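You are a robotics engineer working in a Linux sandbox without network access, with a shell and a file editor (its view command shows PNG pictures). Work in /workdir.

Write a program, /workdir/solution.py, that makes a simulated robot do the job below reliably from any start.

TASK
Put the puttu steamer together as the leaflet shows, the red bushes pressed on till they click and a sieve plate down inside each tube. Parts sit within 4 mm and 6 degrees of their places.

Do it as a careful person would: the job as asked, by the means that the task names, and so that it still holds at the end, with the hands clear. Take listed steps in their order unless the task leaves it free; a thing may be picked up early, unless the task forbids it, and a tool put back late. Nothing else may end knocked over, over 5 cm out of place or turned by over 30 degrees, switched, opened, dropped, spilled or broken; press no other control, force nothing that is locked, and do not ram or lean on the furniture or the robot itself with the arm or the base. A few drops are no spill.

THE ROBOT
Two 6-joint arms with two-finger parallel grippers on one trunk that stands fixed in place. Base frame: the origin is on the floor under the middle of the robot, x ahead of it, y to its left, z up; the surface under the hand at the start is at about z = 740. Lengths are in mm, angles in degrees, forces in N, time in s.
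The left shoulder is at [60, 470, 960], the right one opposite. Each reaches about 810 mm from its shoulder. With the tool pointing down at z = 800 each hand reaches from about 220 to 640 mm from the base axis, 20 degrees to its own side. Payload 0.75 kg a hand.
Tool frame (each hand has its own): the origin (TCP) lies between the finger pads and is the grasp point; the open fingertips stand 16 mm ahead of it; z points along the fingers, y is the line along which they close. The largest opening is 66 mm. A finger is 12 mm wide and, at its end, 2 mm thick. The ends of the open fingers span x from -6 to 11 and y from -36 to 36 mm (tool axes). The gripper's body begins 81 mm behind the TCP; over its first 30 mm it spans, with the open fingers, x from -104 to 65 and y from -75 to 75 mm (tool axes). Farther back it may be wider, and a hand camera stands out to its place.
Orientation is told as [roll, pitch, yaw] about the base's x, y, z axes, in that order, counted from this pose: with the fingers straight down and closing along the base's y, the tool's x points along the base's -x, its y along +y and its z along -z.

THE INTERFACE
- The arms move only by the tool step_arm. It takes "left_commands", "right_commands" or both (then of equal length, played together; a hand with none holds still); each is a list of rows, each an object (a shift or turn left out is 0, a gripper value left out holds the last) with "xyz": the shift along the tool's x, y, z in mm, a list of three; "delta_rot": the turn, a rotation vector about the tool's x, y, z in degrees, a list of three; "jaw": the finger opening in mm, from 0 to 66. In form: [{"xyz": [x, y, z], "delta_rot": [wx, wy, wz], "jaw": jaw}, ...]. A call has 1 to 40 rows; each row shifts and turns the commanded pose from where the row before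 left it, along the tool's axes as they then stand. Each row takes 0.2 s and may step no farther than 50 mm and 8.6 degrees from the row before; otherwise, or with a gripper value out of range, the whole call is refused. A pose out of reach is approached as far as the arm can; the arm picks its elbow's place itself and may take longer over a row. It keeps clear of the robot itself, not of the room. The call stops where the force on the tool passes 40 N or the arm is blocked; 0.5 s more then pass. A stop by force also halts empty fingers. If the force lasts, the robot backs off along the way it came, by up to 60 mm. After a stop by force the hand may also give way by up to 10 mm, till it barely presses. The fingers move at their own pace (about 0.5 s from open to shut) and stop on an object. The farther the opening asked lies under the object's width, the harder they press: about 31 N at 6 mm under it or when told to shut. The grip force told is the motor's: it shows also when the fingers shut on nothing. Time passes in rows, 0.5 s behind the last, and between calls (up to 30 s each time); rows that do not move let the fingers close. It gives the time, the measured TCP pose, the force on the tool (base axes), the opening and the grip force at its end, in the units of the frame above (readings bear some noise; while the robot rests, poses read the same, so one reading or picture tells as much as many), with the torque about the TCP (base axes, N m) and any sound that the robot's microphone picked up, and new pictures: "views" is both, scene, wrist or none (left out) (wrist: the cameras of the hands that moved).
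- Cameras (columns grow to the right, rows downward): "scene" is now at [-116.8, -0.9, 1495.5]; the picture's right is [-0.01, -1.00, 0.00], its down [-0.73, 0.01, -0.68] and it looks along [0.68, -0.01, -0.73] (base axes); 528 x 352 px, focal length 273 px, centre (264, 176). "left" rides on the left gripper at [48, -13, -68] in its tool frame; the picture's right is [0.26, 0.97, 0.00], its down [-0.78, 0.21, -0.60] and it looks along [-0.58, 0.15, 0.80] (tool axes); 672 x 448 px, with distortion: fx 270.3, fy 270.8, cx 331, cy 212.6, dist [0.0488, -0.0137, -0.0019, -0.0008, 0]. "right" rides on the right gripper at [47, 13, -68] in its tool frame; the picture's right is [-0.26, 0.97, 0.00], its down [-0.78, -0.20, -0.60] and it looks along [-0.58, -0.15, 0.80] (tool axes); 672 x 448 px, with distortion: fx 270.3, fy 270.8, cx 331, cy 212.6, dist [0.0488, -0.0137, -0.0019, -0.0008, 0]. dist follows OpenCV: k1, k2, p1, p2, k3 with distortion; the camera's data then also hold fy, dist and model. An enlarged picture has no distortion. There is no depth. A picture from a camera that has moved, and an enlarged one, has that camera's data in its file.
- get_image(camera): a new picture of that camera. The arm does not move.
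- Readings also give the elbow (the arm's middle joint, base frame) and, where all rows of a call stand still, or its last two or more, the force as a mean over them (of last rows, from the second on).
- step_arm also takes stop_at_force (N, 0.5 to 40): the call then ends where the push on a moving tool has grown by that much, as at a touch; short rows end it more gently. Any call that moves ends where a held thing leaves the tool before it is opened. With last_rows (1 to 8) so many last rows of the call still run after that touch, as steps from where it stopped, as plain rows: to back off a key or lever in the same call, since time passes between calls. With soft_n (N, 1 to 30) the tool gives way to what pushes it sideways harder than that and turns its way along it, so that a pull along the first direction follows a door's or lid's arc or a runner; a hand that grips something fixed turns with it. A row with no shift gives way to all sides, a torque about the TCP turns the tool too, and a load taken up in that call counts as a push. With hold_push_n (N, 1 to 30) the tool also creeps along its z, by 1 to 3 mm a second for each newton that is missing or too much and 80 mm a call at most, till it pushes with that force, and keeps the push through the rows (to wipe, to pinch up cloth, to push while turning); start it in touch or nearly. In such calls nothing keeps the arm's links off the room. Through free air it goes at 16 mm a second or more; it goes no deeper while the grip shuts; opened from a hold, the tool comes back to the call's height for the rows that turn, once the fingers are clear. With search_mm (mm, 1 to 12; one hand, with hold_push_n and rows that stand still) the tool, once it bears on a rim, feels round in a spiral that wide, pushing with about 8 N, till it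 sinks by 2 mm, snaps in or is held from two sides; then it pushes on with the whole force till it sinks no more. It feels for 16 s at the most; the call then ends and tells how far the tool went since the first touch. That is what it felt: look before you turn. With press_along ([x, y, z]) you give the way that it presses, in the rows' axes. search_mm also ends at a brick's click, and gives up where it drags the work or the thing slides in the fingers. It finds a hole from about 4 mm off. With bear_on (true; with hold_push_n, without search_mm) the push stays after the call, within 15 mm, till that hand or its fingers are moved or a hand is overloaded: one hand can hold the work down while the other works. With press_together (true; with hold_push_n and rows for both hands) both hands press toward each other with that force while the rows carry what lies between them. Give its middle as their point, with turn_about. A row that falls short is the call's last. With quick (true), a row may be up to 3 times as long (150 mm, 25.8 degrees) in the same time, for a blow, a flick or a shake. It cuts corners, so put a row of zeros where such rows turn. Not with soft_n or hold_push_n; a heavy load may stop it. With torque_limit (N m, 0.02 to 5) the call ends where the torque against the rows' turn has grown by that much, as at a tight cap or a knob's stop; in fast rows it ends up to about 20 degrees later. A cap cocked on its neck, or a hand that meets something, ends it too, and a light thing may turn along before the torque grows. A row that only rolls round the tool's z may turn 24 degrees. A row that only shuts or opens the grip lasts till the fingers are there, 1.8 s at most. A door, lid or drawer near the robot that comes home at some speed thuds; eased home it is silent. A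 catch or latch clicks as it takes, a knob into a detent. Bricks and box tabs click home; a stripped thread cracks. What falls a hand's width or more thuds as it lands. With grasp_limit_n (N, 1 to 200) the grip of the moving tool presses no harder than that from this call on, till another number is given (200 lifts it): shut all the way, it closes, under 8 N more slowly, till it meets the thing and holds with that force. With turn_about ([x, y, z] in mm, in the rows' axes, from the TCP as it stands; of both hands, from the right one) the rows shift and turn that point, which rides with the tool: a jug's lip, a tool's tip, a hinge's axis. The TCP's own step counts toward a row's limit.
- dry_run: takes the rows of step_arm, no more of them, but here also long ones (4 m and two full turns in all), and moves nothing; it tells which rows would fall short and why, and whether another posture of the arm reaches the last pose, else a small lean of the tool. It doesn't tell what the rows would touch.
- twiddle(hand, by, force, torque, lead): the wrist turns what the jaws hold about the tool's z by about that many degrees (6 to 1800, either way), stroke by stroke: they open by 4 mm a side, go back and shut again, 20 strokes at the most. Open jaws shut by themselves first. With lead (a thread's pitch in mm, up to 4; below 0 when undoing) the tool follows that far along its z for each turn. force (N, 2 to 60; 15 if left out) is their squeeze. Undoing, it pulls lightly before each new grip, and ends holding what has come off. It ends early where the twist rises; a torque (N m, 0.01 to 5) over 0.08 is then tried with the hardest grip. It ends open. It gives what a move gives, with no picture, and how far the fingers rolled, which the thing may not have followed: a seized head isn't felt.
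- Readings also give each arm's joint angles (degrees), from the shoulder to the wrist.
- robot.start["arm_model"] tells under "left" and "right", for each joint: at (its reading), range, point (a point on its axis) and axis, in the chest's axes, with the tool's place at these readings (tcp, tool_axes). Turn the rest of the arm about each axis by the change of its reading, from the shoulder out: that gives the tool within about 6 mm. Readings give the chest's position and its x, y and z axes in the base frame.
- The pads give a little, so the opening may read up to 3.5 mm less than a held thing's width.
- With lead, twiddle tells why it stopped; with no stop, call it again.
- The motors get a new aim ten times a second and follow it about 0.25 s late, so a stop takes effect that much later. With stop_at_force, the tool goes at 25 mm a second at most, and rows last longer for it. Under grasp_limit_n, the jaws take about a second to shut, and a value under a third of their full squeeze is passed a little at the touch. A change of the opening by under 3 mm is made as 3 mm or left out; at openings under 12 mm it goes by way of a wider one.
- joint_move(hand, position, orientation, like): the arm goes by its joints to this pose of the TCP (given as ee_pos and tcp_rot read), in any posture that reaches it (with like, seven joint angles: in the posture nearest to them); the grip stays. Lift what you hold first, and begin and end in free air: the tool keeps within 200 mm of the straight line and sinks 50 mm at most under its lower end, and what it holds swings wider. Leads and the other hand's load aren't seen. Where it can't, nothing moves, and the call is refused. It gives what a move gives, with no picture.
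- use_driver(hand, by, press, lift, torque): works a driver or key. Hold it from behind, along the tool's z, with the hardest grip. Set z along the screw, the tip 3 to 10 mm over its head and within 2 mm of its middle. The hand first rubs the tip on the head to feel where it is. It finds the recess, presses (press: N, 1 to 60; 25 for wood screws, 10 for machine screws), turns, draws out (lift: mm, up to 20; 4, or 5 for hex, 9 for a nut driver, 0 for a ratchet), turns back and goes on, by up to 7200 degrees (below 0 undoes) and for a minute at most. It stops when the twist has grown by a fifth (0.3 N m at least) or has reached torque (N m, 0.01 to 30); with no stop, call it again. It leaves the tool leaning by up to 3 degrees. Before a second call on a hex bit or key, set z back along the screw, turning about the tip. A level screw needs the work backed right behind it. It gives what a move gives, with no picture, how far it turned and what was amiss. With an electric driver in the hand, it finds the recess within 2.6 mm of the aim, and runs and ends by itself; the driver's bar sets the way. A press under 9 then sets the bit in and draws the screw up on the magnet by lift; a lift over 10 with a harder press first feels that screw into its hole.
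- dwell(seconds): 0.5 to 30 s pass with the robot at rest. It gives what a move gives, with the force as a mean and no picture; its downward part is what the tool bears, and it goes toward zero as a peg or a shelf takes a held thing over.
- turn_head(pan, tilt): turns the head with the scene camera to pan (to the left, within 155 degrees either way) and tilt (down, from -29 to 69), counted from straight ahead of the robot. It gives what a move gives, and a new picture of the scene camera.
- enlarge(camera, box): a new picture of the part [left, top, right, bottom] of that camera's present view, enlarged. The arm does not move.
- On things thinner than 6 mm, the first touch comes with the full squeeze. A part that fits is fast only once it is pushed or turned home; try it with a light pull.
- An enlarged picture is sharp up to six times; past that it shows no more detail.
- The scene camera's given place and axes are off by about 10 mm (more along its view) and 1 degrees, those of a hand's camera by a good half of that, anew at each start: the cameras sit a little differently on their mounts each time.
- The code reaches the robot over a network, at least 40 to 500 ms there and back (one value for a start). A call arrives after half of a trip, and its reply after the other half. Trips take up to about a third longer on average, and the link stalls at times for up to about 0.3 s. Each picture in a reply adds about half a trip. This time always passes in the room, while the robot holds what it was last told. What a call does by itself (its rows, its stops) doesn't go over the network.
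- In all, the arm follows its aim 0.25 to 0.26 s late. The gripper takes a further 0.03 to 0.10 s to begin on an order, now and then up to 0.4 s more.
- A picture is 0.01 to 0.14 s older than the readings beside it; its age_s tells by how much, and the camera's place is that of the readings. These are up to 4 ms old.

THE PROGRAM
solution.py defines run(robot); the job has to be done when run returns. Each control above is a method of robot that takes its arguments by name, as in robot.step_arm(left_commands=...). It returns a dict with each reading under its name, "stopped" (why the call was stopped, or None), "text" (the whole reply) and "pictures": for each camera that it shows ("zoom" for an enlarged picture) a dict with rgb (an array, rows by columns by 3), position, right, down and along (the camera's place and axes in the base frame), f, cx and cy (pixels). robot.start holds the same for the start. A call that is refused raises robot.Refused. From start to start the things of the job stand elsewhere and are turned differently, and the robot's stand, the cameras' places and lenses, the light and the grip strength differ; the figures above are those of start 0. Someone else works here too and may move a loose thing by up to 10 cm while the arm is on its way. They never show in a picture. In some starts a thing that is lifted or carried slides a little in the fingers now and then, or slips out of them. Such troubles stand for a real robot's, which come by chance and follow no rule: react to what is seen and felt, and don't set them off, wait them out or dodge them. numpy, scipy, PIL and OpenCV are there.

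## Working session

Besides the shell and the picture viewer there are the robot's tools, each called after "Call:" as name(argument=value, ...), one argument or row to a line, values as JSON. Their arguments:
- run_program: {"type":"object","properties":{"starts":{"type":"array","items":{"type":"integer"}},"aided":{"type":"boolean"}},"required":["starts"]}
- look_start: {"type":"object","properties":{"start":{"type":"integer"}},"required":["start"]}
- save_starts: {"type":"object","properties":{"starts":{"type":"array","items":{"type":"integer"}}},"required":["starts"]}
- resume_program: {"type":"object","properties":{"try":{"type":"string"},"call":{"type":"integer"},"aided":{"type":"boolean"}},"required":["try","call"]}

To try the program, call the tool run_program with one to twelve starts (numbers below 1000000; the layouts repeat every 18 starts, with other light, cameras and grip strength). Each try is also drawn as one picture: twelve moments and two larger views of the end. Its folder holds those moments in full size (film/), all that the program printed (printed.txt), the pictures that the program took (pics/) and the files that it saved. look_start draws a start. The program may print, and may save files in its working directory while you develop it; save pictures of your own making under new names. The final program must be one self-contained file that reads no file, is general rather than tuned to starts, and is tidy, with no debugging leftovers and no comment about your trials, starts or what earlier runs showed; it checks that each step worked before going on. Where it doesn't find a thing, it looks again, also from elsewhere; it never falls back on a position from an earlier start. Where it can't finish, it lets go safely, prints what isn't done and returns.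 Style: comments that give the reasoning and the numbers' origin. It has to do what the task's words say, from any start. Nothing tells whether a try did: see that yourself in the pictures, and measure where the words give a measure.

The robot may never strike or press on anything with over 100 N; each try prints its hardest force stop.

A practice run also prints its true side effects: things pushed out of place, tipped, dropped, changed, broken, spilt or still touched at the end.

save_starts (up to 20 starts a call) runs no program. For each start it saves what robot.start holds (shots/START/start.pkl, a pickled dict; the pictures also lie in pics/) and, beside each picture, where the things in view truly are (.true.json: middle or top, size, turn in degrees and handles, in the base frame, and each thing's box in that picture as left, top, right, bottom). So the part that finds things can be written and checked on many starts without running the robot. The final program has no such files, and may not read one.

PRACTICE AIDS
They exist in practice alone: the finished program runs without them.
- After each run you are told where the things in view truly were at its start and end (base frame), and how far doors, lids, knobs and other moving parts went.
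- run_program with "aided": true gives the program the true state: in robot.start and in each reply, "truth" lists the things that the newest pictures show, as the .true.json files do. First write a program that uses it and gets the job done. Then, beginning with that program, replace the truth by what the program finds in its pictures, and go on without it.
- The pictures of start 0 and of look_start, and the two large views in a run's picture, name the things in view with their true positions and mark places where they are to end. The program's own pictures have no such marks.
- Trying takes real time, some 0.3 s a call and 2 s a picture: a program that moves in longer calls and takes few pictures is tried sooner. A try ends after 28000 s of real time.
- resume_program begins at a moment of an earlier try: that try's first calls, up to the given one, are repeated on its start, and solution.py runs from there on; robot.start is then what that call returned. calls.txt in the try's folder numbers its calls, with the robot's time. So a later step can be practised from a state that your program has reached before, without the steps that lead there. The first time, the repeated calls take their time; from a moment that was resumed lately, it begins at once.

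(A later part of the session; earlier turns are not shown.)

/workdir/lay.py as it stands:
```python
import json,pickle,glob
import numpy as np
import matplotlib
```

View /workdir/pics/mont0.png

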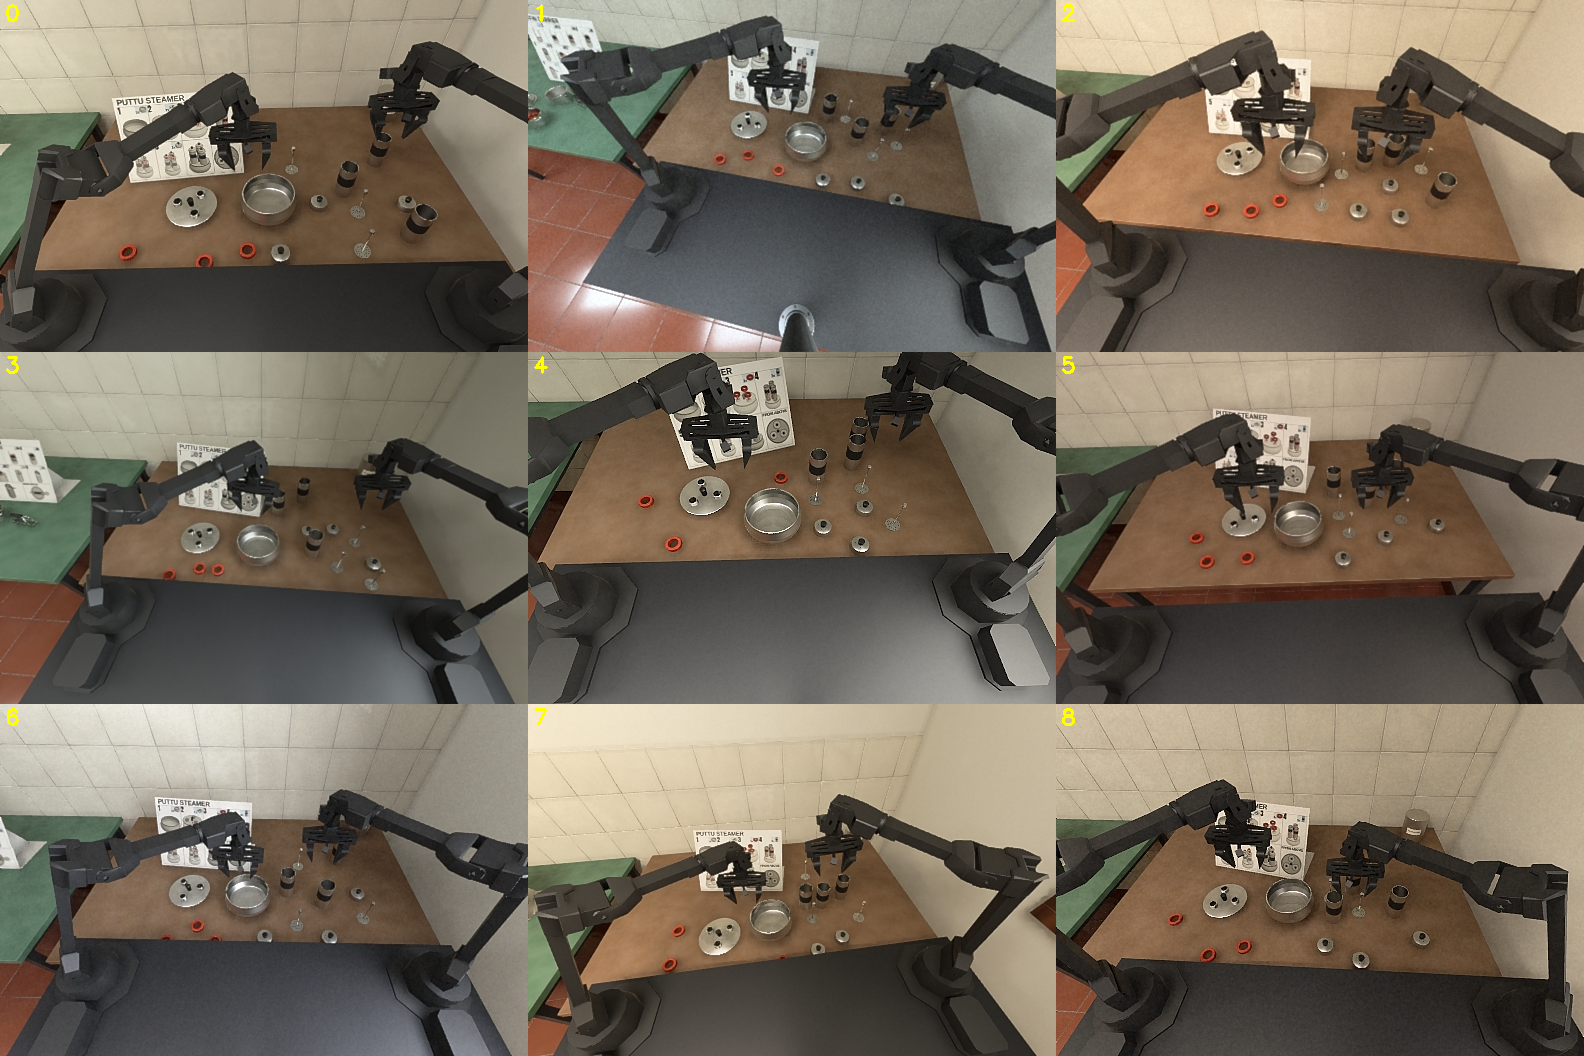

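View /workdir/pics/mont1.png

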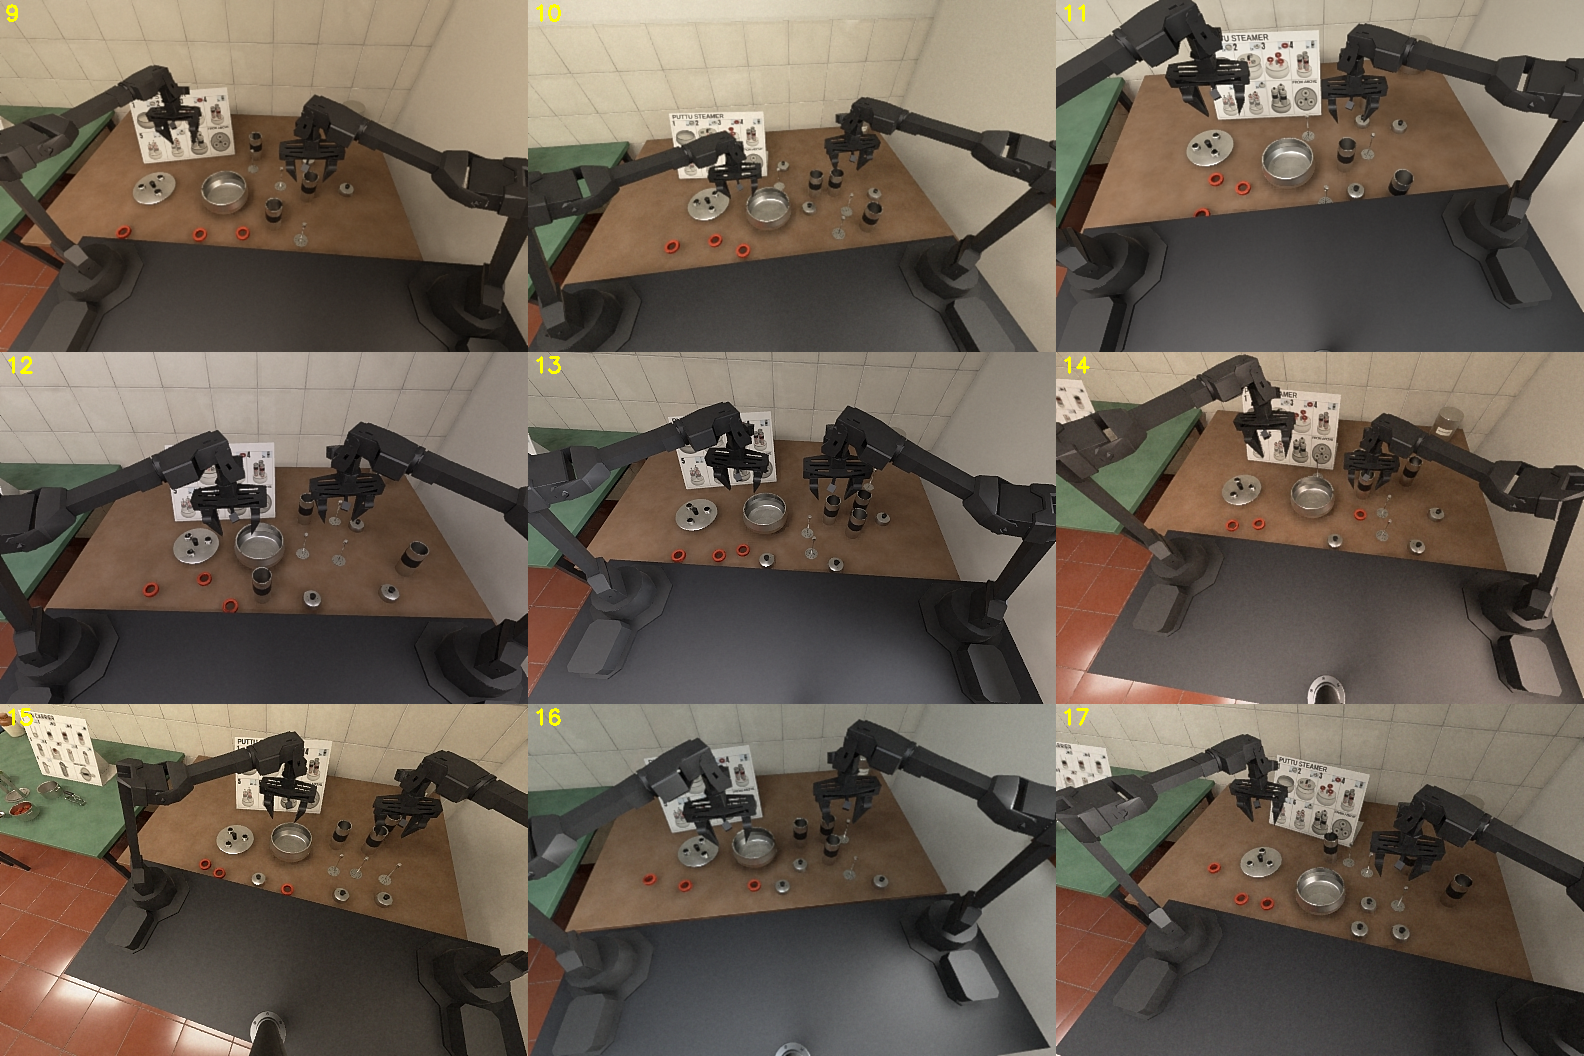

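```bash
cd /workdir; rm lay.py; cat > solution.py <<'E'
import numpy as np, cv2
from scipy.spatial.transform import Rotation as Rot
R0=np.diag([-1.,1.,-1.])
def run(robot):
    s=robot.start
    print(s.get('truth'))
    r=robot.joint_move(hand='left',position=[250,600,1150],orientation=[0,0,0])
    print(r['text'])
    r=robot.joint_move(hand='right',position=[250,-600,1150],orientation=[0,0,0])
    print(r['text'])
    r=robot.get_image(camera='scene')
    print(r['text']); print(r.keys())
    for box in ([110,88,250,184],[110,95,180,142],[175,95,245,142],[120,135,190,182],[175,135,245,182],[150,180,238,238],[225,170,313,228],[330,150,418,208],[345,200,440,263],[225,230,313,288]):
        r=robot.enlarge(camera='scene',box=box)
        z=r['pictures']['zoom']
        print({k:(v if k!='rgb' else v.shape) for k,v in z.items()}, r['time_s'] if 'time_s' in r else None)
    print(r['text'])
E
```

```text
(no output)
```

Call:
run_program(
  starts=[0],
  aided=true,
)

```text
start 0: the program ran to its end; ended at 6 s after 13 calls; force stops 0; side effects: none; picture: runs/003_start0/film.png
truly, at the start (base frame, mm): steamer pot middle [428.0, -15.0, 780.0], turned -97.0 degrees; nozzle lid middle [437.0, 246.0, 762.0], turned -6.0 degrees; puttu tube middle [633.0, -431.0, 803.0], turned -139.0 degrees; sieve plate middle [602.0, -107.0, 797.0], turned -65.0 degrees; vented cap middle [423.0, -475.0, 760.0], turned -76.0 degrees; puttu tube middle [489.0, -278.0, 803.0], turned 39.0 degrees; sieve plate middle [398.0, -309.0, 797.0], turned 66.0 degrees; vented cap middle [434.0, -184.0, 760.0], turned -171.0 degrees; puttu tube middle [308.0, -447.0, 803.0], turned -180.0 degrees; sieve plate middle [260.0, -289.0, 797.0], turned 99.0 degrees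; vented cap middle [251.0, -45.0, 760.0], turned 167.0 degrees; rubber bush middle [230.0, 175.0, 747.0], turned -178.0 degrees; rubber bush middle [265.0, 52.0, 747.0], turned 95.0 degrees; rubber bush middle [267.0, 408.0, 747.0], turned 168.0 degrees; leaflet middle [667.0, 292.0, 873.0], turned -85.0 degrees
truly, at the end (base frame, mm): steamer pot middle [428.0, -15.0, 780.0], turned -97.0 degrees; nozzle lid middle [437.0, 246.0, 762.0], turned -6.0 degrees; puttu tube middle [633.0, -431.0, 803.0], turned -139.0 degrees; sieve plate middle [602.0, -107.0, 797.0], turned -65.0 degrees; vented cap middle [423.0, -475.0, 760.0], turned -76.0 degrees; puttu tube middle [489.0, -278.0, 803.0], turned 39.0 degrees; sieve plate middle [398.0, -309.0, 797.0], turned 66.0 degrees; vented cap middle [434.0, -184.0, 760.0], turned -171.0 degrees; puttu tube middle [308.0, -447.0, 803.0], turned -180.0 degrees; sieve plate middle [260.0, -289.0, 797.0], turned 99.0 degrees; vented cap middle [251.0, -45.0, 760.0], turned 167.0 degrees; rubber bush middle [230.0, 175.0, 747.0], turned -178.0 degrees; rubber bush middle [265.0, 52.0, 747.0], turned 95.0 degrees; rubber bush middle [267.0, 408.0, 747.0], turned 168.0 degrees
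-01,  1.4955e+03]), 'right': array([-0.0103, -0.9999,  0.    ]), 'down': array([-0.7291,  0.0075, -0.6844]), 'along': array([ 0.6844, -0.0071, -0.7291]), 'f': 2047.8, 'cx': 1155.2, 'cy': 606.6, 'age_s': 0.03, 'rgb': (352, 528, 3)} None
{'position': array([-1.1680e+02, -9.0000e-01,  1.4955e+03]), 'right': array([-0.0103, -0.9999,  0.    ]), 'down': array([-0.7291,  0.0075, -0.6844]), 'along': array([ 0.6844, -0.0071, -0.7291]), 'f': 2047.8, 'cx': 668.4, 'cy': 606.6, 'age_s': 0.037, 'rgb': (352, 528, 3)} None
{'position': array([-1.1680e+02, -9.0000e-01,  1.4955e+03]), 'right': array([-0.0103, -0.9999,  0.    ]), 'down': array([-0.7291,  0.0075, -0.6844]), 'along': array([ 0.6844, -0.0071, -0.7291]), 'f': 2047.8, 'cx': 1080.3, 'cy': 307.1, 'age_s': 0.02, 'rgb': (352, 528, 3)} None
{'position': array([-1.1680e+02, -9.0000e-01,  1.4955e+03]), 'right': array([-0.0103, -0.9999,  0.    ]), 'down': array([-0.7291,  0.0075, -0.6844]), 'along': array([ 0.6844, -0.0071, -0.7291]), 'f': 2047.8, 'cx': 668.4, 'cy': 307.1, 'age_s': 0.037, 'rgb': (352, 528, 3)} None
{'position': array([-1.1680e+02, -9.0000e-01,  1.4955e+03]), 'right': array([-0.0103, -0.9999,  0.    ]), 'down': array([-0.7291,  0.0075, -0.6844]), 'along': array([ 0.6844, -0.0071, -0.7291]), 'f': 1640.6, 'cx': 684.0, 'cy': -22.0, 'age_s': 0.044, 'rgb': (352, 528, 3)} None
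{'position': array([-1.1680e+02, -9.0000e-01,  1.4955e+03]), 'right': array([-0.0103, -0.9999,  0.    ]), 'down': array([-0.7291,  0.0075, -0.6844]), 'along': array([ 0.6844, -0.0071, -0.7291]), 'f': 1640.6, 'cx': 234.0, 'cy': 38.0, 'age_s': 0.05, 'rgb': (352, 528, 3)} None
{'position': array([-1.1680e+02, -9.0000e-01,  1.4955e+03]), 'right': array([-0.0103, -0.9999,  0.    ]), 'down': array([-0.7291,  0.0075, -0.6844]), 'along': array([ 0.6844, -0.0071, -0.7291]), 'f': 1640.6, 'cx': -396.0, 'cy': 158.0, 'age_s': 0.034, 'rgb': (352, 528, 3)} None
{'position': array([-1.1680e+02, -9.0000e-01,  1.4955e+03]), 'right': array([-0.0103, -0.9999,  0.    ]), 'down': array([-0.7291,  0.0075, -0.6844]), 'along': array([ 0.6844, -0.0071, -0.7291]), 'f': 1519.7, 'cx': -450.2, 'cy': -132.5, 'age_s': 0.031, 'rgb': (352, 528, 3)} None
{'position': array([-1.1680e+02, -9.0000e-01,  1.4955e+03]), 'right': array([-0.0103, -0.9999,  0.    ]), 'down': array([-0.7291,  0.0075, -0.6844]), 'along': array([ 0.6844, -0.0071, -0.7291]), 'f': 1640.6, 'cx': 234.0, 'cy': -322.0, 'age_s': 0.028, 'rgb': (352, 528, 3)} None
6.00 times; it has an f, cx and cy of its own
```

```bash
cd /workdir; ls runs/003_start0 runs/003_start0/*/; cat runs/003_start0/calls.txt; head -c 6000 runs/003_start0/printed.txt | tail -c 3300; python3 - <<'E'
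import cv2,glob,numpy as np
f=sorted(glob.glob('/workdir/runs/003_start0/pics/*zoom*.png'))
print(f)
im=[cv2.imread(x) for x in f]
cv2.imwrite('/workdir/pics/leaf.png',np.vstack([np.hstack(im[1:3]),np.hstack(im[3:5])]))
cv2.imwrite('/workdir/pics/parts.png',np.vstack([np.hstack(im[5:8]),np.hstack([im[8],im[9],im[0][:352,:528]])]))
E
```

```text
runs/003_start0:
calls.txt
film
film.png
pics
printed.txt
solution.py

runs/003_start0/film/:
00_0s.png
01_0s.png
02_0s.png
03_5s.png
04_5s.png
05_5s.png
06_5s.png
07_5s.png
08_5s.png
09_6s.png
10_6s.png
11_6s.png

runs/003_start0/pics/:
000_left.json
000_left.png
000_right.json
000_right.png
000_scene.json
000_scene.png
003_scene.json
003_scene.png
004_zoom.json
004_zoom.png
005_zoom.json
005_zoom.png
006_zoom.json
006_zoom.png
007_zoom.json
007_zoom.png
008_zoom.json
008_zoom.png
009_zoom.json
009_zoom.png
010_zoom.json
010_zoom.png
011_zoom.json
011_zoom.png
012_zoom.json
012_zoom.png
013_zoom.json
013_zoom.png
1 2.5 s joint_move
2 4.5 s joint_move
3 4.5 s get_image
4 4.7 s enlarge
5 4.8 s enlarge
6 5.0 s enlarge
7 5.1 s enlarge
8 5.3 s enlarge
9 5.4 s enlarge
10 5.5 s enlarge
11 5.7 s enlarge
12 5.8 s enlarge
13 6.0 s enlarge
1]
chest position: [0.1, 0.1, 960.0]
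chest axes: [[1.0, 0.0001, 0.0], [-0.0001, 1.0, 0.0], [0.0, 0.0, 1.0]]
head pan, tilt: [-0.6, 46.8]
time_s: 4.5
left_ee_pos: [254.5, 601.7, 1145.4]
left_tcp_rot: [-0.5, 0.8, 0.0]
left_wrist_force: [2.8, 1.5, 2.9]
left_torque: [0.06, -0.1, -0.01]
left_gripper_width: 66.0
left_grip_force: 0.1
left_joint angles: [-34.1, -20.6, 0.0, 94.5, -0.1, 107.1, -34.2]
left_elbow: [19.0, 442.2, 1261.9]
right_ee_pos: [254.2, -602.5, 1146.0]
right_tcp_rot: [0.5, 0.8, 0.0]
right_wrist_force: [2.7, -1.8, 3.5]
right_torque: [-0.09, -0.11, -0.02]
right_gripper_width: 66.0
right_grip_force: 0.1
right_joint angles: [-34.2, -20.6, 0.0, 94.4, -0.1, 107.2, -34.3]
right_elbow: [19.1, -442.1, 1262.0]
chest position: [0.1, 0.1, 960.0]
chest axes: [[1.0, -0.0001, 0.0], [0.0001, 1.0, 0.0], [0.0, 0.0, 1.0]]
head pan, tilt: [-0.6, 46.8]
taken
dict_keys(['stopped', 'text', 'taken', 'truth', 'pictures'])
{'position': array([-1.1680e+02, -9.0000e-01,  1.4955e+03]), 'right': array([-0.0104, -0.9999,  0.    ]), 'down': array([-0.7291,  0.0076, -0.6844]), 'along': array([ 0.6844, -0.0071, -0.7291]), 'f': 1002.6, 'cx': 572.0, 'cy': 322.7, 'age_s': 0.046, 'rgb': (352, 528, 3)} None
{'position': array([-1.1680e+02, -9.0000e-01,  1.4955e+03]), 'right': array([-0.0103, -0.9999,  0.    ]), 'down': array([-0.7291,  0.0075, -0.6844]), 'along': array([ 0.6844, -0.0071, -0.7291]), 'f': 2047.8, 'cx': 1155.2, 'cy': 606.6, 'age_s': 0.03, 'rgb': (352, 528, 3)} None
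{'position': array([-1.1680e+02, -9.0000e-01,  1.4955e+03]), 'right': array([-0.0103, -0.9999,  0.    ]), 'down': array([-0.7291,  0.0075, -0.6844]), 'along': array([ 0.6844, -0.0071, -0.7291]), 'f': 2047.8, 'cx': 668.4, 'cy': 606.6, 'age_s': 0.037, 'rgb': (352, 528, 3)} None
{'position': array([-1.1680e+02, -9.0000e-01,  1.4955e+03]), 'right': array([-0.0103, -0.9999,  0.    ]), 'down': array([-0.7291,  0.0075, -0.6844]), 'along': array([ 0.6844, -0.0071, -0.7291]), 'f': 2047.8, 'cx': 1080.3, 'cy': 307.1, 'age_s': 0.02, 'rgb': (352, 528, 3)} None
{'position': array([-1.1680e+02, -9.0000e-01,  1.4955e+03]), 'right': array([-0.0103, -0.9999,  0.    ]), 'down': array([-0.7291,  0.0075, -0.6844]), 'along': array([ 0.6844, -0.0071, -0.7291]), 'f': 2047.8, 'cx': 668.4, 'cy': 307.1, 'age_s': 0.037, 'rgb': (352, 528, 3)} None
{'position': array([-1.1680e+02, -9.0000e-01,  1.4955e+03]), 'right': array([-0.0103, -0.9999,  0.    ]), 'down': array([-0.7291,  0.0075, -0.6844]), 'along': array([ 0.6844, -0.0071, -0.7291]), 'f': 1640.6, 'cx': 684.0, 'cy': -22.0, 'age_s': 0.044, 'rgb': (352, 528, 3)} None
{'position': array([-1.1680e+02, -9.0000e-01,  1.4955e+03]), 'right': array([-0.0103, -0.9999,  0.    ]), 'down': array([-0.7291,  0.0075, -0.6844]), 'along': array([ 0.6844, -0.0071, -0.7291]), 'f': 1640.6, 'cx': 234.0, 'cy': 38.0, 'age_s': 0.05, 'rgb': (352, 528, 3)} None
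{'position': array([-1.1680e+02, -9.0000e-01,  1.4955e+03]), 'right': array([-0.0103, -0.9999,  0.    ]), 'down': array([-0.7291,  0.0075, -0.6844]), 'along': array([ 0.6844, -0.0071, -0.7291]), 'f': 1640.6, 'cx': -396.0, 'cy': 158.0, 'age_s': 0.034, 'rgb': (352, 528, 3)} None
{'position': array([-1.1680e+02, -9.0000e-01,  1.4955e+03]), 'right': array([-0.0103, -0.9999,  0.    ]), 'down': array([-0.7291,  0.0075, -0.6844]), 'along': array(['/workdir/runs/003_start0/pics/004_zoom.png', '/workdir/runs/003_start0/pics/005_zoom.png', '/workdir/runs/003_start0/pics/006_zoom.png', '/workdir/runs/003_start0/pics/007_zoom.png', '/workdir/runs/003_start0/pics/008_zoom.png', '/workdir/runs/003_start0/pics/009_zoom.png', '/workdir/runs/003_start0/pics/010_zoom.png', '/workdir/runs/003_start0/pics/011_zoom.png', '/workdir/runs/003_start0/pics/012_zoom.png', '/workdir/runs/003_start0/pics/013_zoom.png']
```

View /workdir/pics/leaf.png

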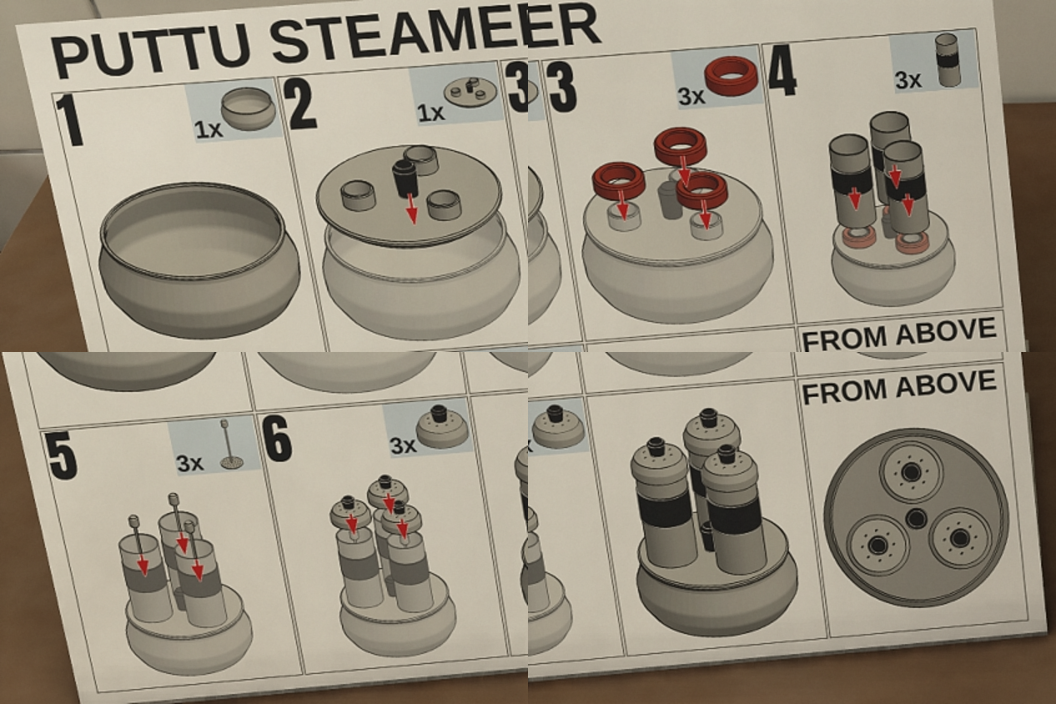

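View /workdir/pics/parts.png

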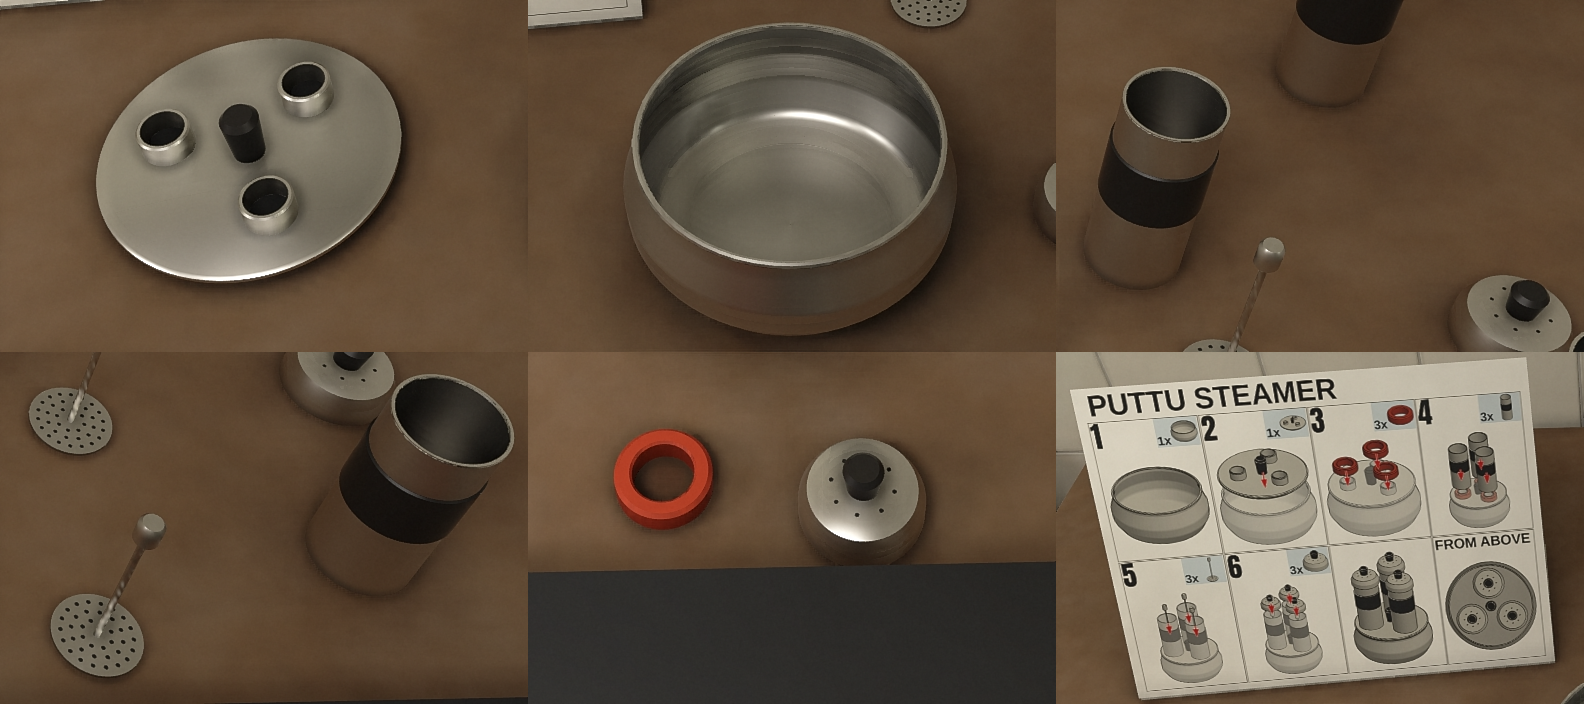

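View /workdir/runs/003_start0/film.png

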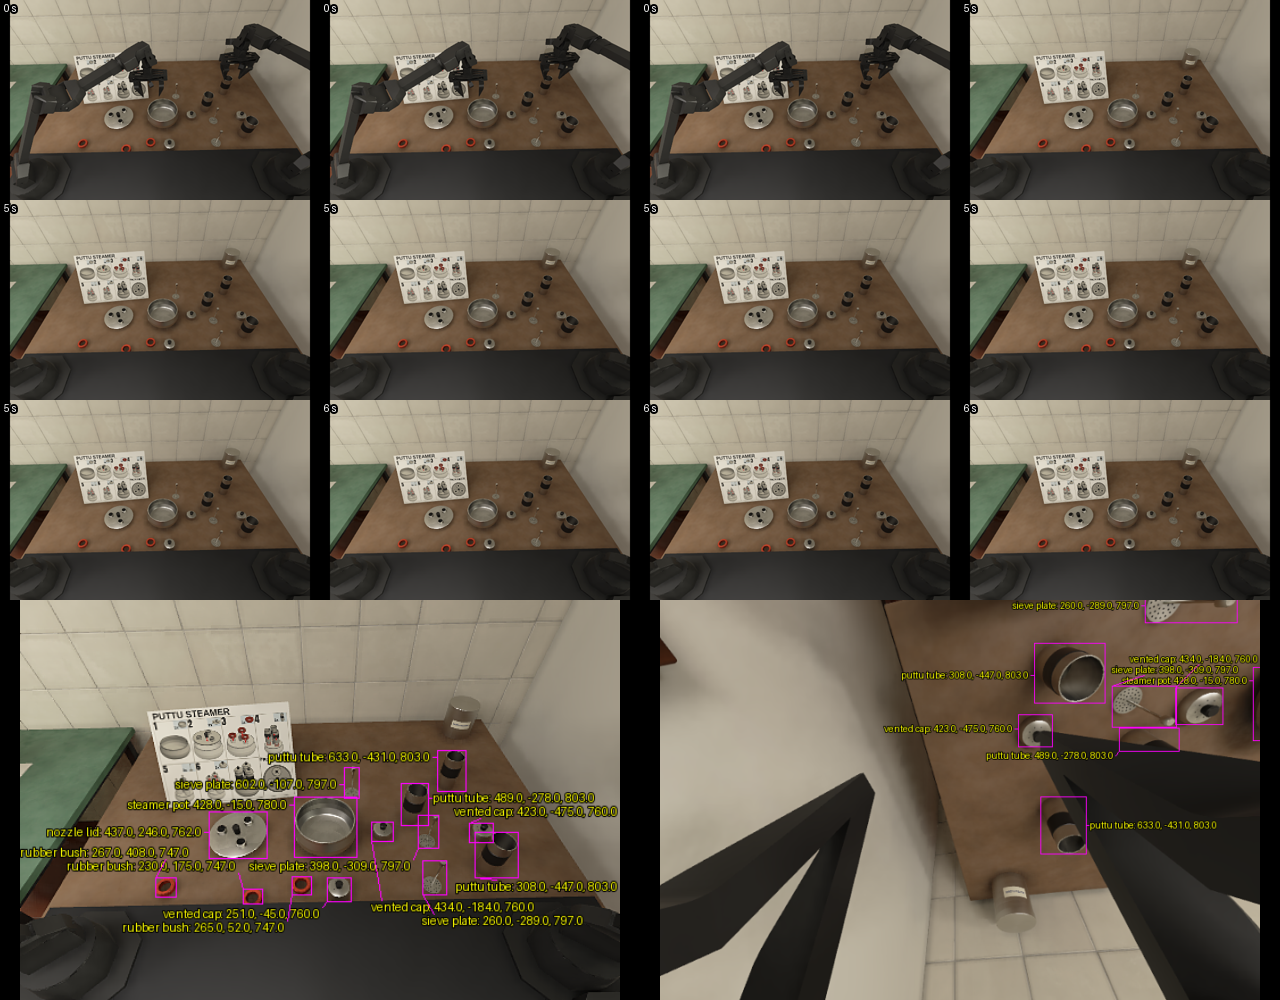

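```bash
mkdir -p /workdir/dev; cd /workdir; cat > dev/base.py <<'E'
import numpy as np, cv2, pickle, json
from scipy.spatial.transform import Rotation as Rot
np.set_printoptions(precision=2,suppress=True,linewidth=160)
R0=np.diag([-1.,1.,-1.])
def rpy2R(a): return Rot.from_euler('xyz',a,degrees=True).as_matrix()@R0
def R2rpy(R): return Rot.from_matrix(R@R0).as_euler('xyz',degrees=True)
def toolR(yaw,tilt,roll=0):
    return Rot.from_euler('z',yaw,degrees=True).as_matrix()@Rot.from_euler('y',-tilt,degrees=True).as_matrix()@R0@Rot.from_euler('z',roll,degrees=True).as_matrix()
SH={'left':np.array([60,470,960.]),'right':np.array([60,-470,960.])}
def radial(h,p): return np.degrees(np.arctan2(p[1]-SH[h][1],p[0]-SH[h][0]))
def pose(r,h): return np.array(r[h+'_ee_pos']),rpy2R(r[h+'_tcp_rot'])
def rows_between(p0,R0_,p1,R1,step=40,astep=7,jaw=None,nmin=1):
    rv=Rot.from_matrix(R0_.T@R1).as_rotvec()
    n=int(max(nmin,np.ceil(np.linalg.norm(p1-p0)/step),np.ceil(np.degrees(np.linalg.norm(rv))/astep)))
    rows=[];R=R0_
    for i in range(n):
        row={'xyz':(R.T@(p1-p0)/n).tolist(),'delta_rot':np.degrees(rv/n).tolist()}
        if jaw is not None: row['jaw']=jaw
        rows.append(row); R=R@Rot.from_rotvec(rv/n).as_matrix()
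    return rows
def proj(pic,P):
    d=np.asarray(P,float)-pic['position']
    x,y,z=d@pic['right'],d@pic['down'],d@pic['along']
    x,y=x/z,y/z
    if 'dist' in pic:
        k1,k2,p1,p2,k3=pic['dist']; r2=x*x+y*y; k=1+k1*r2+k2*r2*r2
        x,y=x*k+2*p1*x*y+p2*(r2+2*x*x),y*k+p1*(r2+2*y*y)+2*p2*x*y
    return np.stack([pic['f']*x+pic['cx'],pic.get('fy',pic['f'])*y+pic['cy']],-1)
def zoom_at(robot,cam,pic,P,half):
    u=proj(pic,P); w=half*pic['f']/((np.array(P)-pic['position'])@pic['along'])
    H,W=pic['rgb'].shape[:2]; h=w*H/W
    u=np.clip(u,[w,h],[W-w,H-h])
    return robot.enlarge(camera=cam,box=[float(u[0]-w),float(u[1]-h),float(u[0]+w),float(u[1]+h)])
def brief(r,h): return f"t={r['time_s']} p={r[h+'_ee_pos']} rot={r[h+'_tcp_rot']} F={r[h+'_wrist_force']} w={r[h+'_gripper_width']} g={r[h+'_grip_force']} stop={r['stopped']}"
E
cat dev/base.py - > solution.py <<'E'
def run(robot):
    s=robot.start; sc=s['pictures']['scene']
    r=robot.joint_move(hand='right',position=[330,-400,1100],orientation=[0,0,0])
    for pos,ori in (([350,100,1000],[0,0,-90]),([350,100,1000],[0,0,0])):
        r=robot.joint_move(hand='left',position=pos,orientation=ori); print(brief(r,'left'))
        zoom_at(robot,'scene',sc,np.array(pos)+[0,0,70],220)
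    r=robot.joint_move(hand='left',position=[400,200,1000],orientation=[0,0,0]); print(brief(r,'left'))
    r=robot.joint_move(hand='right',position=[400,-200,1050],orientation=R2rpy(toolR(90,50)).tolist()); print(brief(r,'right'))
    r=robot.get_image(camera='right'); pic=r['pictures']['right']
    zoom_at(robot,'right',pic,[400,200,1080],220)
    r=robot.joint_move(hand='right',position=[330,-400,1100],orientation=[0,0,0])
    r=robot.joint_move(hand='left',position=[400,200,1000],orientation=[0,0,0]); print(r['text'])
    for d in ([0,0,0],[0,0,0],[1,0,0],[1,0,0],[1,0,0],[1,0,0],[1,0,0],[1,0,0],[-1,0,0],[-1,0,0],[-1,0,0],[-1,0,0],[-1,0,0],[-1,0,0],[-2,0,0],[-2,0,0],[0,2,0],[0,2,0],[0,2,0],[0,2,0],[0,-2,0],[0,-2,0],[0,-2,0],[0,-2,0],[0,0,2],[0,0,2],[0,0,2],[0,0,2],[0,0,2],[0,0,-2],[0,0,-2],[0,0,-2],[0,0,-2],[0,0,-2],[0,0,-2],[0,0,40],[0,0,0],[0,0,-40],[0,0,0]):
        r=robot.step_arm(left_commands=[{'xyz':d}]); print(d,brief(r,'left'))
    print(r['text'])
    r=robot.dry_run(left_commands=[{'xyz':[-100,0,0]},{'xyz':[-100,0,0]},{'xyz':[-100,0,0]}]); print(r)
    r=robot.joint_move(hand='left',position=[400,300,900],orientation=[0,0,-150]); print(r['text'])
    r=robot.get_image(camera='left')
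E
```

```text
(no output)
```

Call:
run_program(
  starts=[0],
)

```text
start 0: the program ran to its end; ended at 47 s after 53 calls; force stops 0; side effects: none; picture: runs/004_start0/film.png
truly, at the start (base frame, mm): steamer pot middle [428.0, -15.0, 780.0], turned -97.0 degrees; nozzle lid middle [437.0, 246.0, 762.0], turned -6.0 degrees; puttu tube middle [633.0, -431.0, 803.0], turned -139.0 degrees; sieve plate middle [602.0, -107.0, 797.0], turned -65.0 degrees; vented cap middle [423.0, -475.0, 760.0], turned -76.0 degrees; puttu tube middle [489.0, -278.0, 803.0], turned 39.0 degrees; sieve plate middle [398.0, -309.0, 797.0], turned 66.0 degrees; vented cap middle [434.0, -184.0, 760.0], turned -171.0 degrees; puttu tube middle [308.0, -447.0, 803.0], turned -180.0 degrees; sieve plate middle [260.0, -289.0, 797.0], turned 99.0 degrees; vented cap middle [251.0, -45.0, 760.0], turned 167.0 degrees; rubber bush middle [230.0, 175.0, 747.0], turned -178.0 degrees; rubber bush middle [265.0, 52.0, 747.0], turned 95.0 degrees; rubber bush middle [267.0, 408.0, 747.0], turned 168.0 degrees; leaflet middle [667.0, 292.0, 873.0], turned -85.0 degrees
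truly, at the end (base frame, mm): steamer pot middle [428.0, -15.0, 780.0], turned -97.0 degrees; nozzle lid middle [437.0, 246.0, 762.0], turned -6.0 degrees; puttu tube middle [633.0, -431.0, 803.0], turned -139.0 degrees; sieve plate middle [602.0, -107.0, 797.0], turned -65.0 degrees; vented cap middle [423.0, -475.0, 760.0], turned -76.0 degrees; puttu tube middle [489.0, -278.0, 803.0], turned 39.0 degrees; sieve plate middle [398.0, -309.0, 797.0], turned 66.0 degrees; vented cap middle [434.0, -184.0, 760.0], turned -171.0 degrees; puttu tube middle [308.0, -447.0, 803.0], turned -180.0 degrees; sieve plate middle [260.0, -289.0, 797.0], turned 99.0 degrees; vented cap middle [251.0, -45.0, 760.0], turned 167.0 degrees; rubber bush middle [230.0, 175.0, 747.0], turned -178.0 degrees; rubber bush middle [265.0, 52.0, 747.0], turned 95.0 degrees; rubber bush middle [267.0, 408.0, 747.0], turned 168.0 degrees; leaflet middle [667.0, 292.0, 873.0], turned -85.0 degrees
201.8, 990.6] rot=[0.7, 0.9, 0.0] F=[-2.8, 2.9, -1.7] w=66.0 g=0.0 stop=None
[0, 0, -2] t=40.2 p=[402.9, 202.0, 991.6] rot=[0.8, 1.0, 0.0] F=[-3.8, 2.7, -1.6] w=66.0 g=0.0 stop=None
[0, 0, 40] t=41.0 p=[403.4, 202.1, 961.8] rot=[0.3, 0.3, 0.0] F=[0.2, -0.5, 2.1] w=66.0 g=0.2 stop=None
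[0, 0, 0] t=41.8 p=[403.3, 202.2, 960.3] rot=[0.3, 0.3, 0.0] F=[0.3, -0.2, 3.2] w=66.0 g=0.1 stop=None
[0, 0, -40] t=42.6 p=[402.3, 203.3, 981.5] rot=[1.2, 1.6, 0.0] F=[-1.5, 0.3, -2.1] w=66.0 g=0.2 stop=None
[0, 0, 0] t=43.4 p=[402.4, 203.2, 982.4] rot=[1.3, 1.6, 0.0] F=[-1.9, -0.5, -2.6] w=66.0 g=0.0 stop=None
time_s: 43.4
left_ee_pos: [402.4, 203.2, 982.4]
left_tcp_rot: [1.3, 1.6, 0.0]
left_wrist_force: [-1.9, -0.5, -2.6]
left_mean force: [-1.94, 1.29, -2.7]
left_torque: [-0.08, -0.09, 0.0]
left_gripper_width: 66.0
left_grip_force: 0.0
left_joint angles: [37.9, 17.1, 0.0, 82.0, 0.0, 83.0, 37.9]
left_elbow: [174.0, 381.0, 1229.0]
right_ee_pos: [331.0, -399.5, 1094.4]
right_tcp_rot: [-0.3, 1.2, 0.0]
right_wrist_force: [1.2, 0.2, -0.9]
right_mean force: [0.89, 0.2, -0.32]
right_torque: [0.05, -0.04, -0.03]
right_gripper_width: 66.0
right_grip_force: 0.0
right_joint angles: [14.6, -13.9, 0.0, 98.4, 0.0, 96.7, 14.5]
right_elbow: [46.1, -473.9, 1266.1]
left joints allow a turn about the tool's z of: [210.0, -130.0]
chest position: [0.1, 0.1, 960.0]
chest axes: [[1.0, 0.0, 0.0], [0.0, 1.0, 0.0], [0.0, 0.0, 1.0]]
head pan, tilt: [-0.6, 46.8]
{'stopped': None, 'text': 'left hand would fall short: row 2, 3 (row 2: the arm is stretched; short by 59.0 mm and 0.0 degrees; no clear posture reaches the last pose from here)', 'left hand would fall short': 'row 2, 3 (row 2: the arm is stretched; short by 59.0 mm and 0.0 degrees; no clear posture reaches the last pose from here)', 'pictures': {}}
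time_s: 46.4
left_ee_pos: [397.5, 300.2, 888.0]
left_tcp_rot: [-1.6, -1.1, -150.0]
left_wrist_force: [3.9, -3.2, -1.1]
left_torque: [0.09, 0.15, 0.0]
left_gripper_width: 66.0
left_grip_force: 0.0
left_joint angles: [26.7, 13.0, 0.0, 107.3, 0.0, 61.6, -123.4]
left_elbow: [171.9, 413.9, 1239.0]
right_ee_pos: [331.0, -399.5, 1094.5]
right_tcp_rot: [-0.3, 1.1, 0.0]
right_wrist_force: [0.6, 0.7, 0.1]
right_torque: [-0.02, -0.02, 0.01]
right_gripper_width: 66.0
right_grip_force: 0.1
right_joint angles: [14.6, -13.9, 0.0, 98.4, 0.0, 96.7, 14.5]
right_elbow: [46.1, -473.9, 1266.1]
chest position: [0.1, 0.1, 960.0]
chest axes: [[1.0, 0.0, 0.0], [0.0, 1.0, 0.0], [0.0, 0.0, 1.0]]
head pan, tilt: [-0.6, 46.8]
```

```bash
cd /workdir; grep '^\[' runs/004_start0/printed.txt | cut -c1-110; grep -m1 -A1 left_ee runs/004_start0/printed.txt; head -4 runs/004_start0/printed.txt; ls runs/004_start0/pics/*.png; python3 - <<'E'
import cv2,glob,numpy as np
f=sorted(glob.glob('/workdir/runs/004_start0/pics/*.png'))[3:]
im=[cv2.resize(cv2.imread(x),(672,448)) for x in f]
im=[ (255*(i/255.)**0.6).astype(np.uint8) for i in im]
cv2.imwrite('/workdir/pics/a.png',np.vstack([np.hstack(im[0:2]),np.hstack(im[3:5])]))
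E
```

```text
[0, 0, 0] t=12.8 p=[399.6, 199.5, 983.9] rot=[1.4, 1.8, 0.0] F=[3.8, -3.4, -0.3] w=66.0 g=0.1 stop=None
[0, 0, 0] t=13.6 p=[399.6, 199.5, 984.0] rot=[1.4, 1.8, 0.0] F=[3.5, -2.1, -0.2] w=66.0 g=0.2 stop=None
[1, 0, 0] t=14.4 p=[398.8, 200.1, 984.9] rot=[1.4, 1.7, 0.0] F=[5.8, -4.8, 1.2] w=66.0 g=0.1 stop=None
[1, 0, 0] t=15.2 p=[398.3, 200.6, 984.6] rot=[1.4, 1.8, 0.0] F=[6.0, -4.9, 1.3] w=66.0 g=0.0 stop=None
[1, 0, 0] t=16.0 p=[397.8, 201.0, 984.6] rot=[1.4, 1.8, 0.0] F=[6.2, -4.3, 0.9] w=66.0 g=0.0 stop=None
[1, 0, 0] t=16.8 p=[397.5, 201.1, 983.9] rot=[1.4, 1.8, 0.0] F=[5.7, -4.6, 1.1] w=66.0 g=0.0 stop=None
[1, 0, 0] t=17.6 p=[396.5, 201.3, 983.8] rot=[1.5, 1.8, -0.1] F=[6.4, -4.9, 0.9] w=66.0 g=0.1 stop=None
[1, 0, 0] t=18.4 p=[395.5, 200.5, 984.6] rot=[1.4, 1.7, -0.1] F=[5.8, -4.8, 0.6] w=66.0 g=0.0 stop=None
[-1, 0, 0] t=19.2 p=[395.4, 200.5, 984.6] rot=[1.4, 1.7, -0.1] F=[4.3, -2.7, -0.2] w=66.0 g=0.1 stop=None
[-1, 0, 0] t=20.0 p=[395.3, 200.5, 984.8] rot=[1.4, 1.7, -0.1] F=[1.0, -1.5, -1.2] w=66.0 g=0.1 stop=None
[-1, 0, 0] t=20.8 p=[395.4, 200.4, 985.0] rot=[1.4, 1.7, -0.1] F=[1.5, -0.6, -0.9] w=66.0 g=0.1 stop=None
[-1, 0, 0] t=21.6 p=[395.5, 200.3, 985.2] rot=[1.3, 1.6, -0.1] F=[-2.2, 1.3, -3.4] w=66.0 g=0.1 stop=None
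[-1, 0, 0] t=22.4 p=[395.9, 200.1, 985.7] rot=[1.3, 1.6, -0.1] F=[-2.6, 0.7, -2.3] w=66.0 g=0.0 stop=None
[-1, 0, 0] t=23.2 p=[397.1, 200.0, 987.1] rot=[1.1, 1.4, -0.1] F=[-3.3, 1.8, -2.8] w=66.0 g=0.1 stop=None
[-2, 0, 0] t=24.1 p=[399.6, 199.5, 990.2] rot=[0.8, 1.0, -0.1] F=[-3.4, 3.0, -1.9] w=66.0 g=0.0 stop=None
[-2, 0, 0] t=24.9 p=[402.0, 200.3, 992.1] rot=[0.6, 0.7, 0.0] F=[-5.3, 3.2, -2.0] w=66.0 g=0.0 stop=None
[0, 2, 0] t=25.7 p=[403.4, 201.4, 992.4] rot=[0.6, 0.7, 0.0] F=[-4.2, 2.4, -0.3] w=66.0 g=0.0 stop=None
[0, 2, 0] t=26.5 p=[404.8, 203.7, 992.1] rot=[0.6, 0.7, 0.0] F=[0.4, -1.4, -0.6] w=66.0 g=0.1 stop=None
[0, 2, 0] t=27.3 p=[404.8, 205.4, 991.0] rot=[0.7, 0.9, 0.0] F=[2.3, -2.3, 1.1] w=66.0 g=0.1 stop=None
[0, 2, 0] t=28.1 p=[404.6, 206.6, 990.1] rot=[0.8, 1.0, 0.0] F=[3.8, -2.8, 0.7] w=66.0 g=0.0 stop=None
[0, -2, 0] t=28.9 p=[405.1, 207.3, 990.1] rot=[0.8, 1.1, 0.0] F=[1.7, -1.0, 1.1] w=66.0 g=0.0 stop=None
[0, -2, 0] t=29.7 p=[404.7, 206.5, 989.9] rot=[0.8, 1.0, 0.0] F=[-1.9, 2.0, -0.7] w=66.0 g=0.1 stop=None
[0, -2, 0] t=30.5 p=[404.5, 204.9, 990.9] rot=[0.7, 0.9, 0.0] F=[-4.0, 3.4, -2.0] w=66.0 g=0.1 stop=None
[0, -2, 0] t=31.3 p=[403.5, 203.2, 991.3] rot=[0.7, 0.8, 0.0] F=[-4.4, 4.0, -4.0] w=66.0 g=0.1 stop=None
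[0, 0, 2] t=32.1 p=[403.9, 202.9, 991.6] rot=[0.6, 0.7, 0.0] F=[-1.1, 1.3, 0.4] w=66.0 g=0.1 stop=None
[0, 0, 2] t=32.9 p=[404.6, 202.1, 991.7] rot=[0.4, 0.5, 0.0] F=[-0.6, 1.1, 2.0] w=66.0 g=0.1 stop=None
[0, 0, 2] t=33.7 p=[404.5, 201.8, 990.3] rot=[0.4, 0.5, 0.0] F=[1.6, -0.6, 2.4] w=66.0 g=0.0 stop=None
[0, 0, 2] t=34.5 p=[405.0, 201.5, 989.2] rot=[0.3, 0.3, 0.0] F=[0.9, -0.5, 2.5] w=66.0 g=0.0 stop=None
[0, 0, 2] t=35.4 p=[405.6, 201.2, 987.9] rot=[0.2, 0.2, 0.0] F=[0.4, -0.6, 2.1] w=66.0 g=0.1 stop=None
[0, 0, -2] t=36.1 p=[405.3, 200.8, 987.6] rot=[0.2, 0.3, 0.0] F=[-2.3, 2.1, -1.0] w=66.0 g=0.0 stop=None
[0, 0, -2] t=37.0 p=[404.2, 201.5, 987.6] rot=[0.4, 0.6, 0.0] F=[-5.2, 4.1, -2.5] w=66.0 g=0.2 stop=None
[0, 0, -2] t=37.8 p=[403.7, 202.1, 988.0] rot=[0.6, 0.8, 0.0] F=[-3.8, 3.9, -1.6] w=66.0 g=0.0 stop=None
[0, 0, -2] t=38.6 p=[403.8, 202.0, 989.7] rot=[0.6, 0.8, 0.0] F=[-4.7, 3.8, -1.5] w=66.0 g=0.1 stop=None
[0, 0, -2] t=39.4 p=[403.4, 201.8, 990.6] rot=[0.7, 0.9, 0.0] F=[-2.8, 2.9, -1.7] w=66.0 g=0.0 stop=None
[0, 0, -2] t=40.2 p=[402.9, 202.0, 991.6] rot=[0.8, 1.0, 0.0] F=[-3.8, 2.7, -1.6] w=66.0 g=0.0 stop=None
[0, 0, 40] t=41.0 p=[403.4, 202.1, 961.8] rot=[0.3, 0.3, 0.0] F=[0.2, -0.5, 2.1] w=66.0 g=0.2 stop=None
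[0, 0, 0] t=41.8 p=[403.3, 202.2, 960.3] rot=[0.3, 0.3, 0.0] F=[0.3, -0.2, 3.2] w=66.0 g=0.1 stop=None
[0, 0, -40] t=42.6 p=[402.3, 203.3, 981.5] rot=[1.2, 1.6, 0.0] F=[-1.5, 0.3, -2.1] w=66.0 g=0.2 stop=None
[0, 0, 0] t=43.4 p=[402.4, 203.2, 982.4] rot=[1.3, 1.6, 0.0] F=[-1.9, -0.5, -2.6] w=66.0 g=0.0 stop=None
left_ee_pos: [399.6, 199.4, 983.8]
left_tcp_rot: [1.5, 1.8, 0.0]
t=3.2 p=[349.7, 98.6, 980.6] rot=[-1.4, 2.1, -90.0] F=[5.4, -6.8, 0.8] w=66.0 g=0.0 stop=None
t=5.3 p=[349.9, 99.1, 980.9] rot=[1.9, 1.5, -0.6] F=[5.2, -7.1, 0.5] w=66.0 g=0.0 stop=None
t=6.5 p=[400.2, 197.7, 983.9] rot=[1.5, 1.8, 0.0] F=[5.3, -4.2, 0.2] w=66.0 g=0.0 stop=None
t=8.7 p=[399.7, -202.5, 1047.5] rot=[0.9, -49.2, 89.4] F=[0.6, -0.8, 0.8] w=66.0 g=0.0 stop=None
runs/004_start0/pics/000_left.png
runs/004_start0/pics/000_right.png
runs/004_start0/pics/000_scene.png
runs/004_start0/pics/003_zoom.png
runs/004_start0/pics/006_zoom.png
runs/004_start0/pics/009_right.png
runs/004_start0/pics/010_zoom.png
runs/004_start0/pics/061_left.png
```

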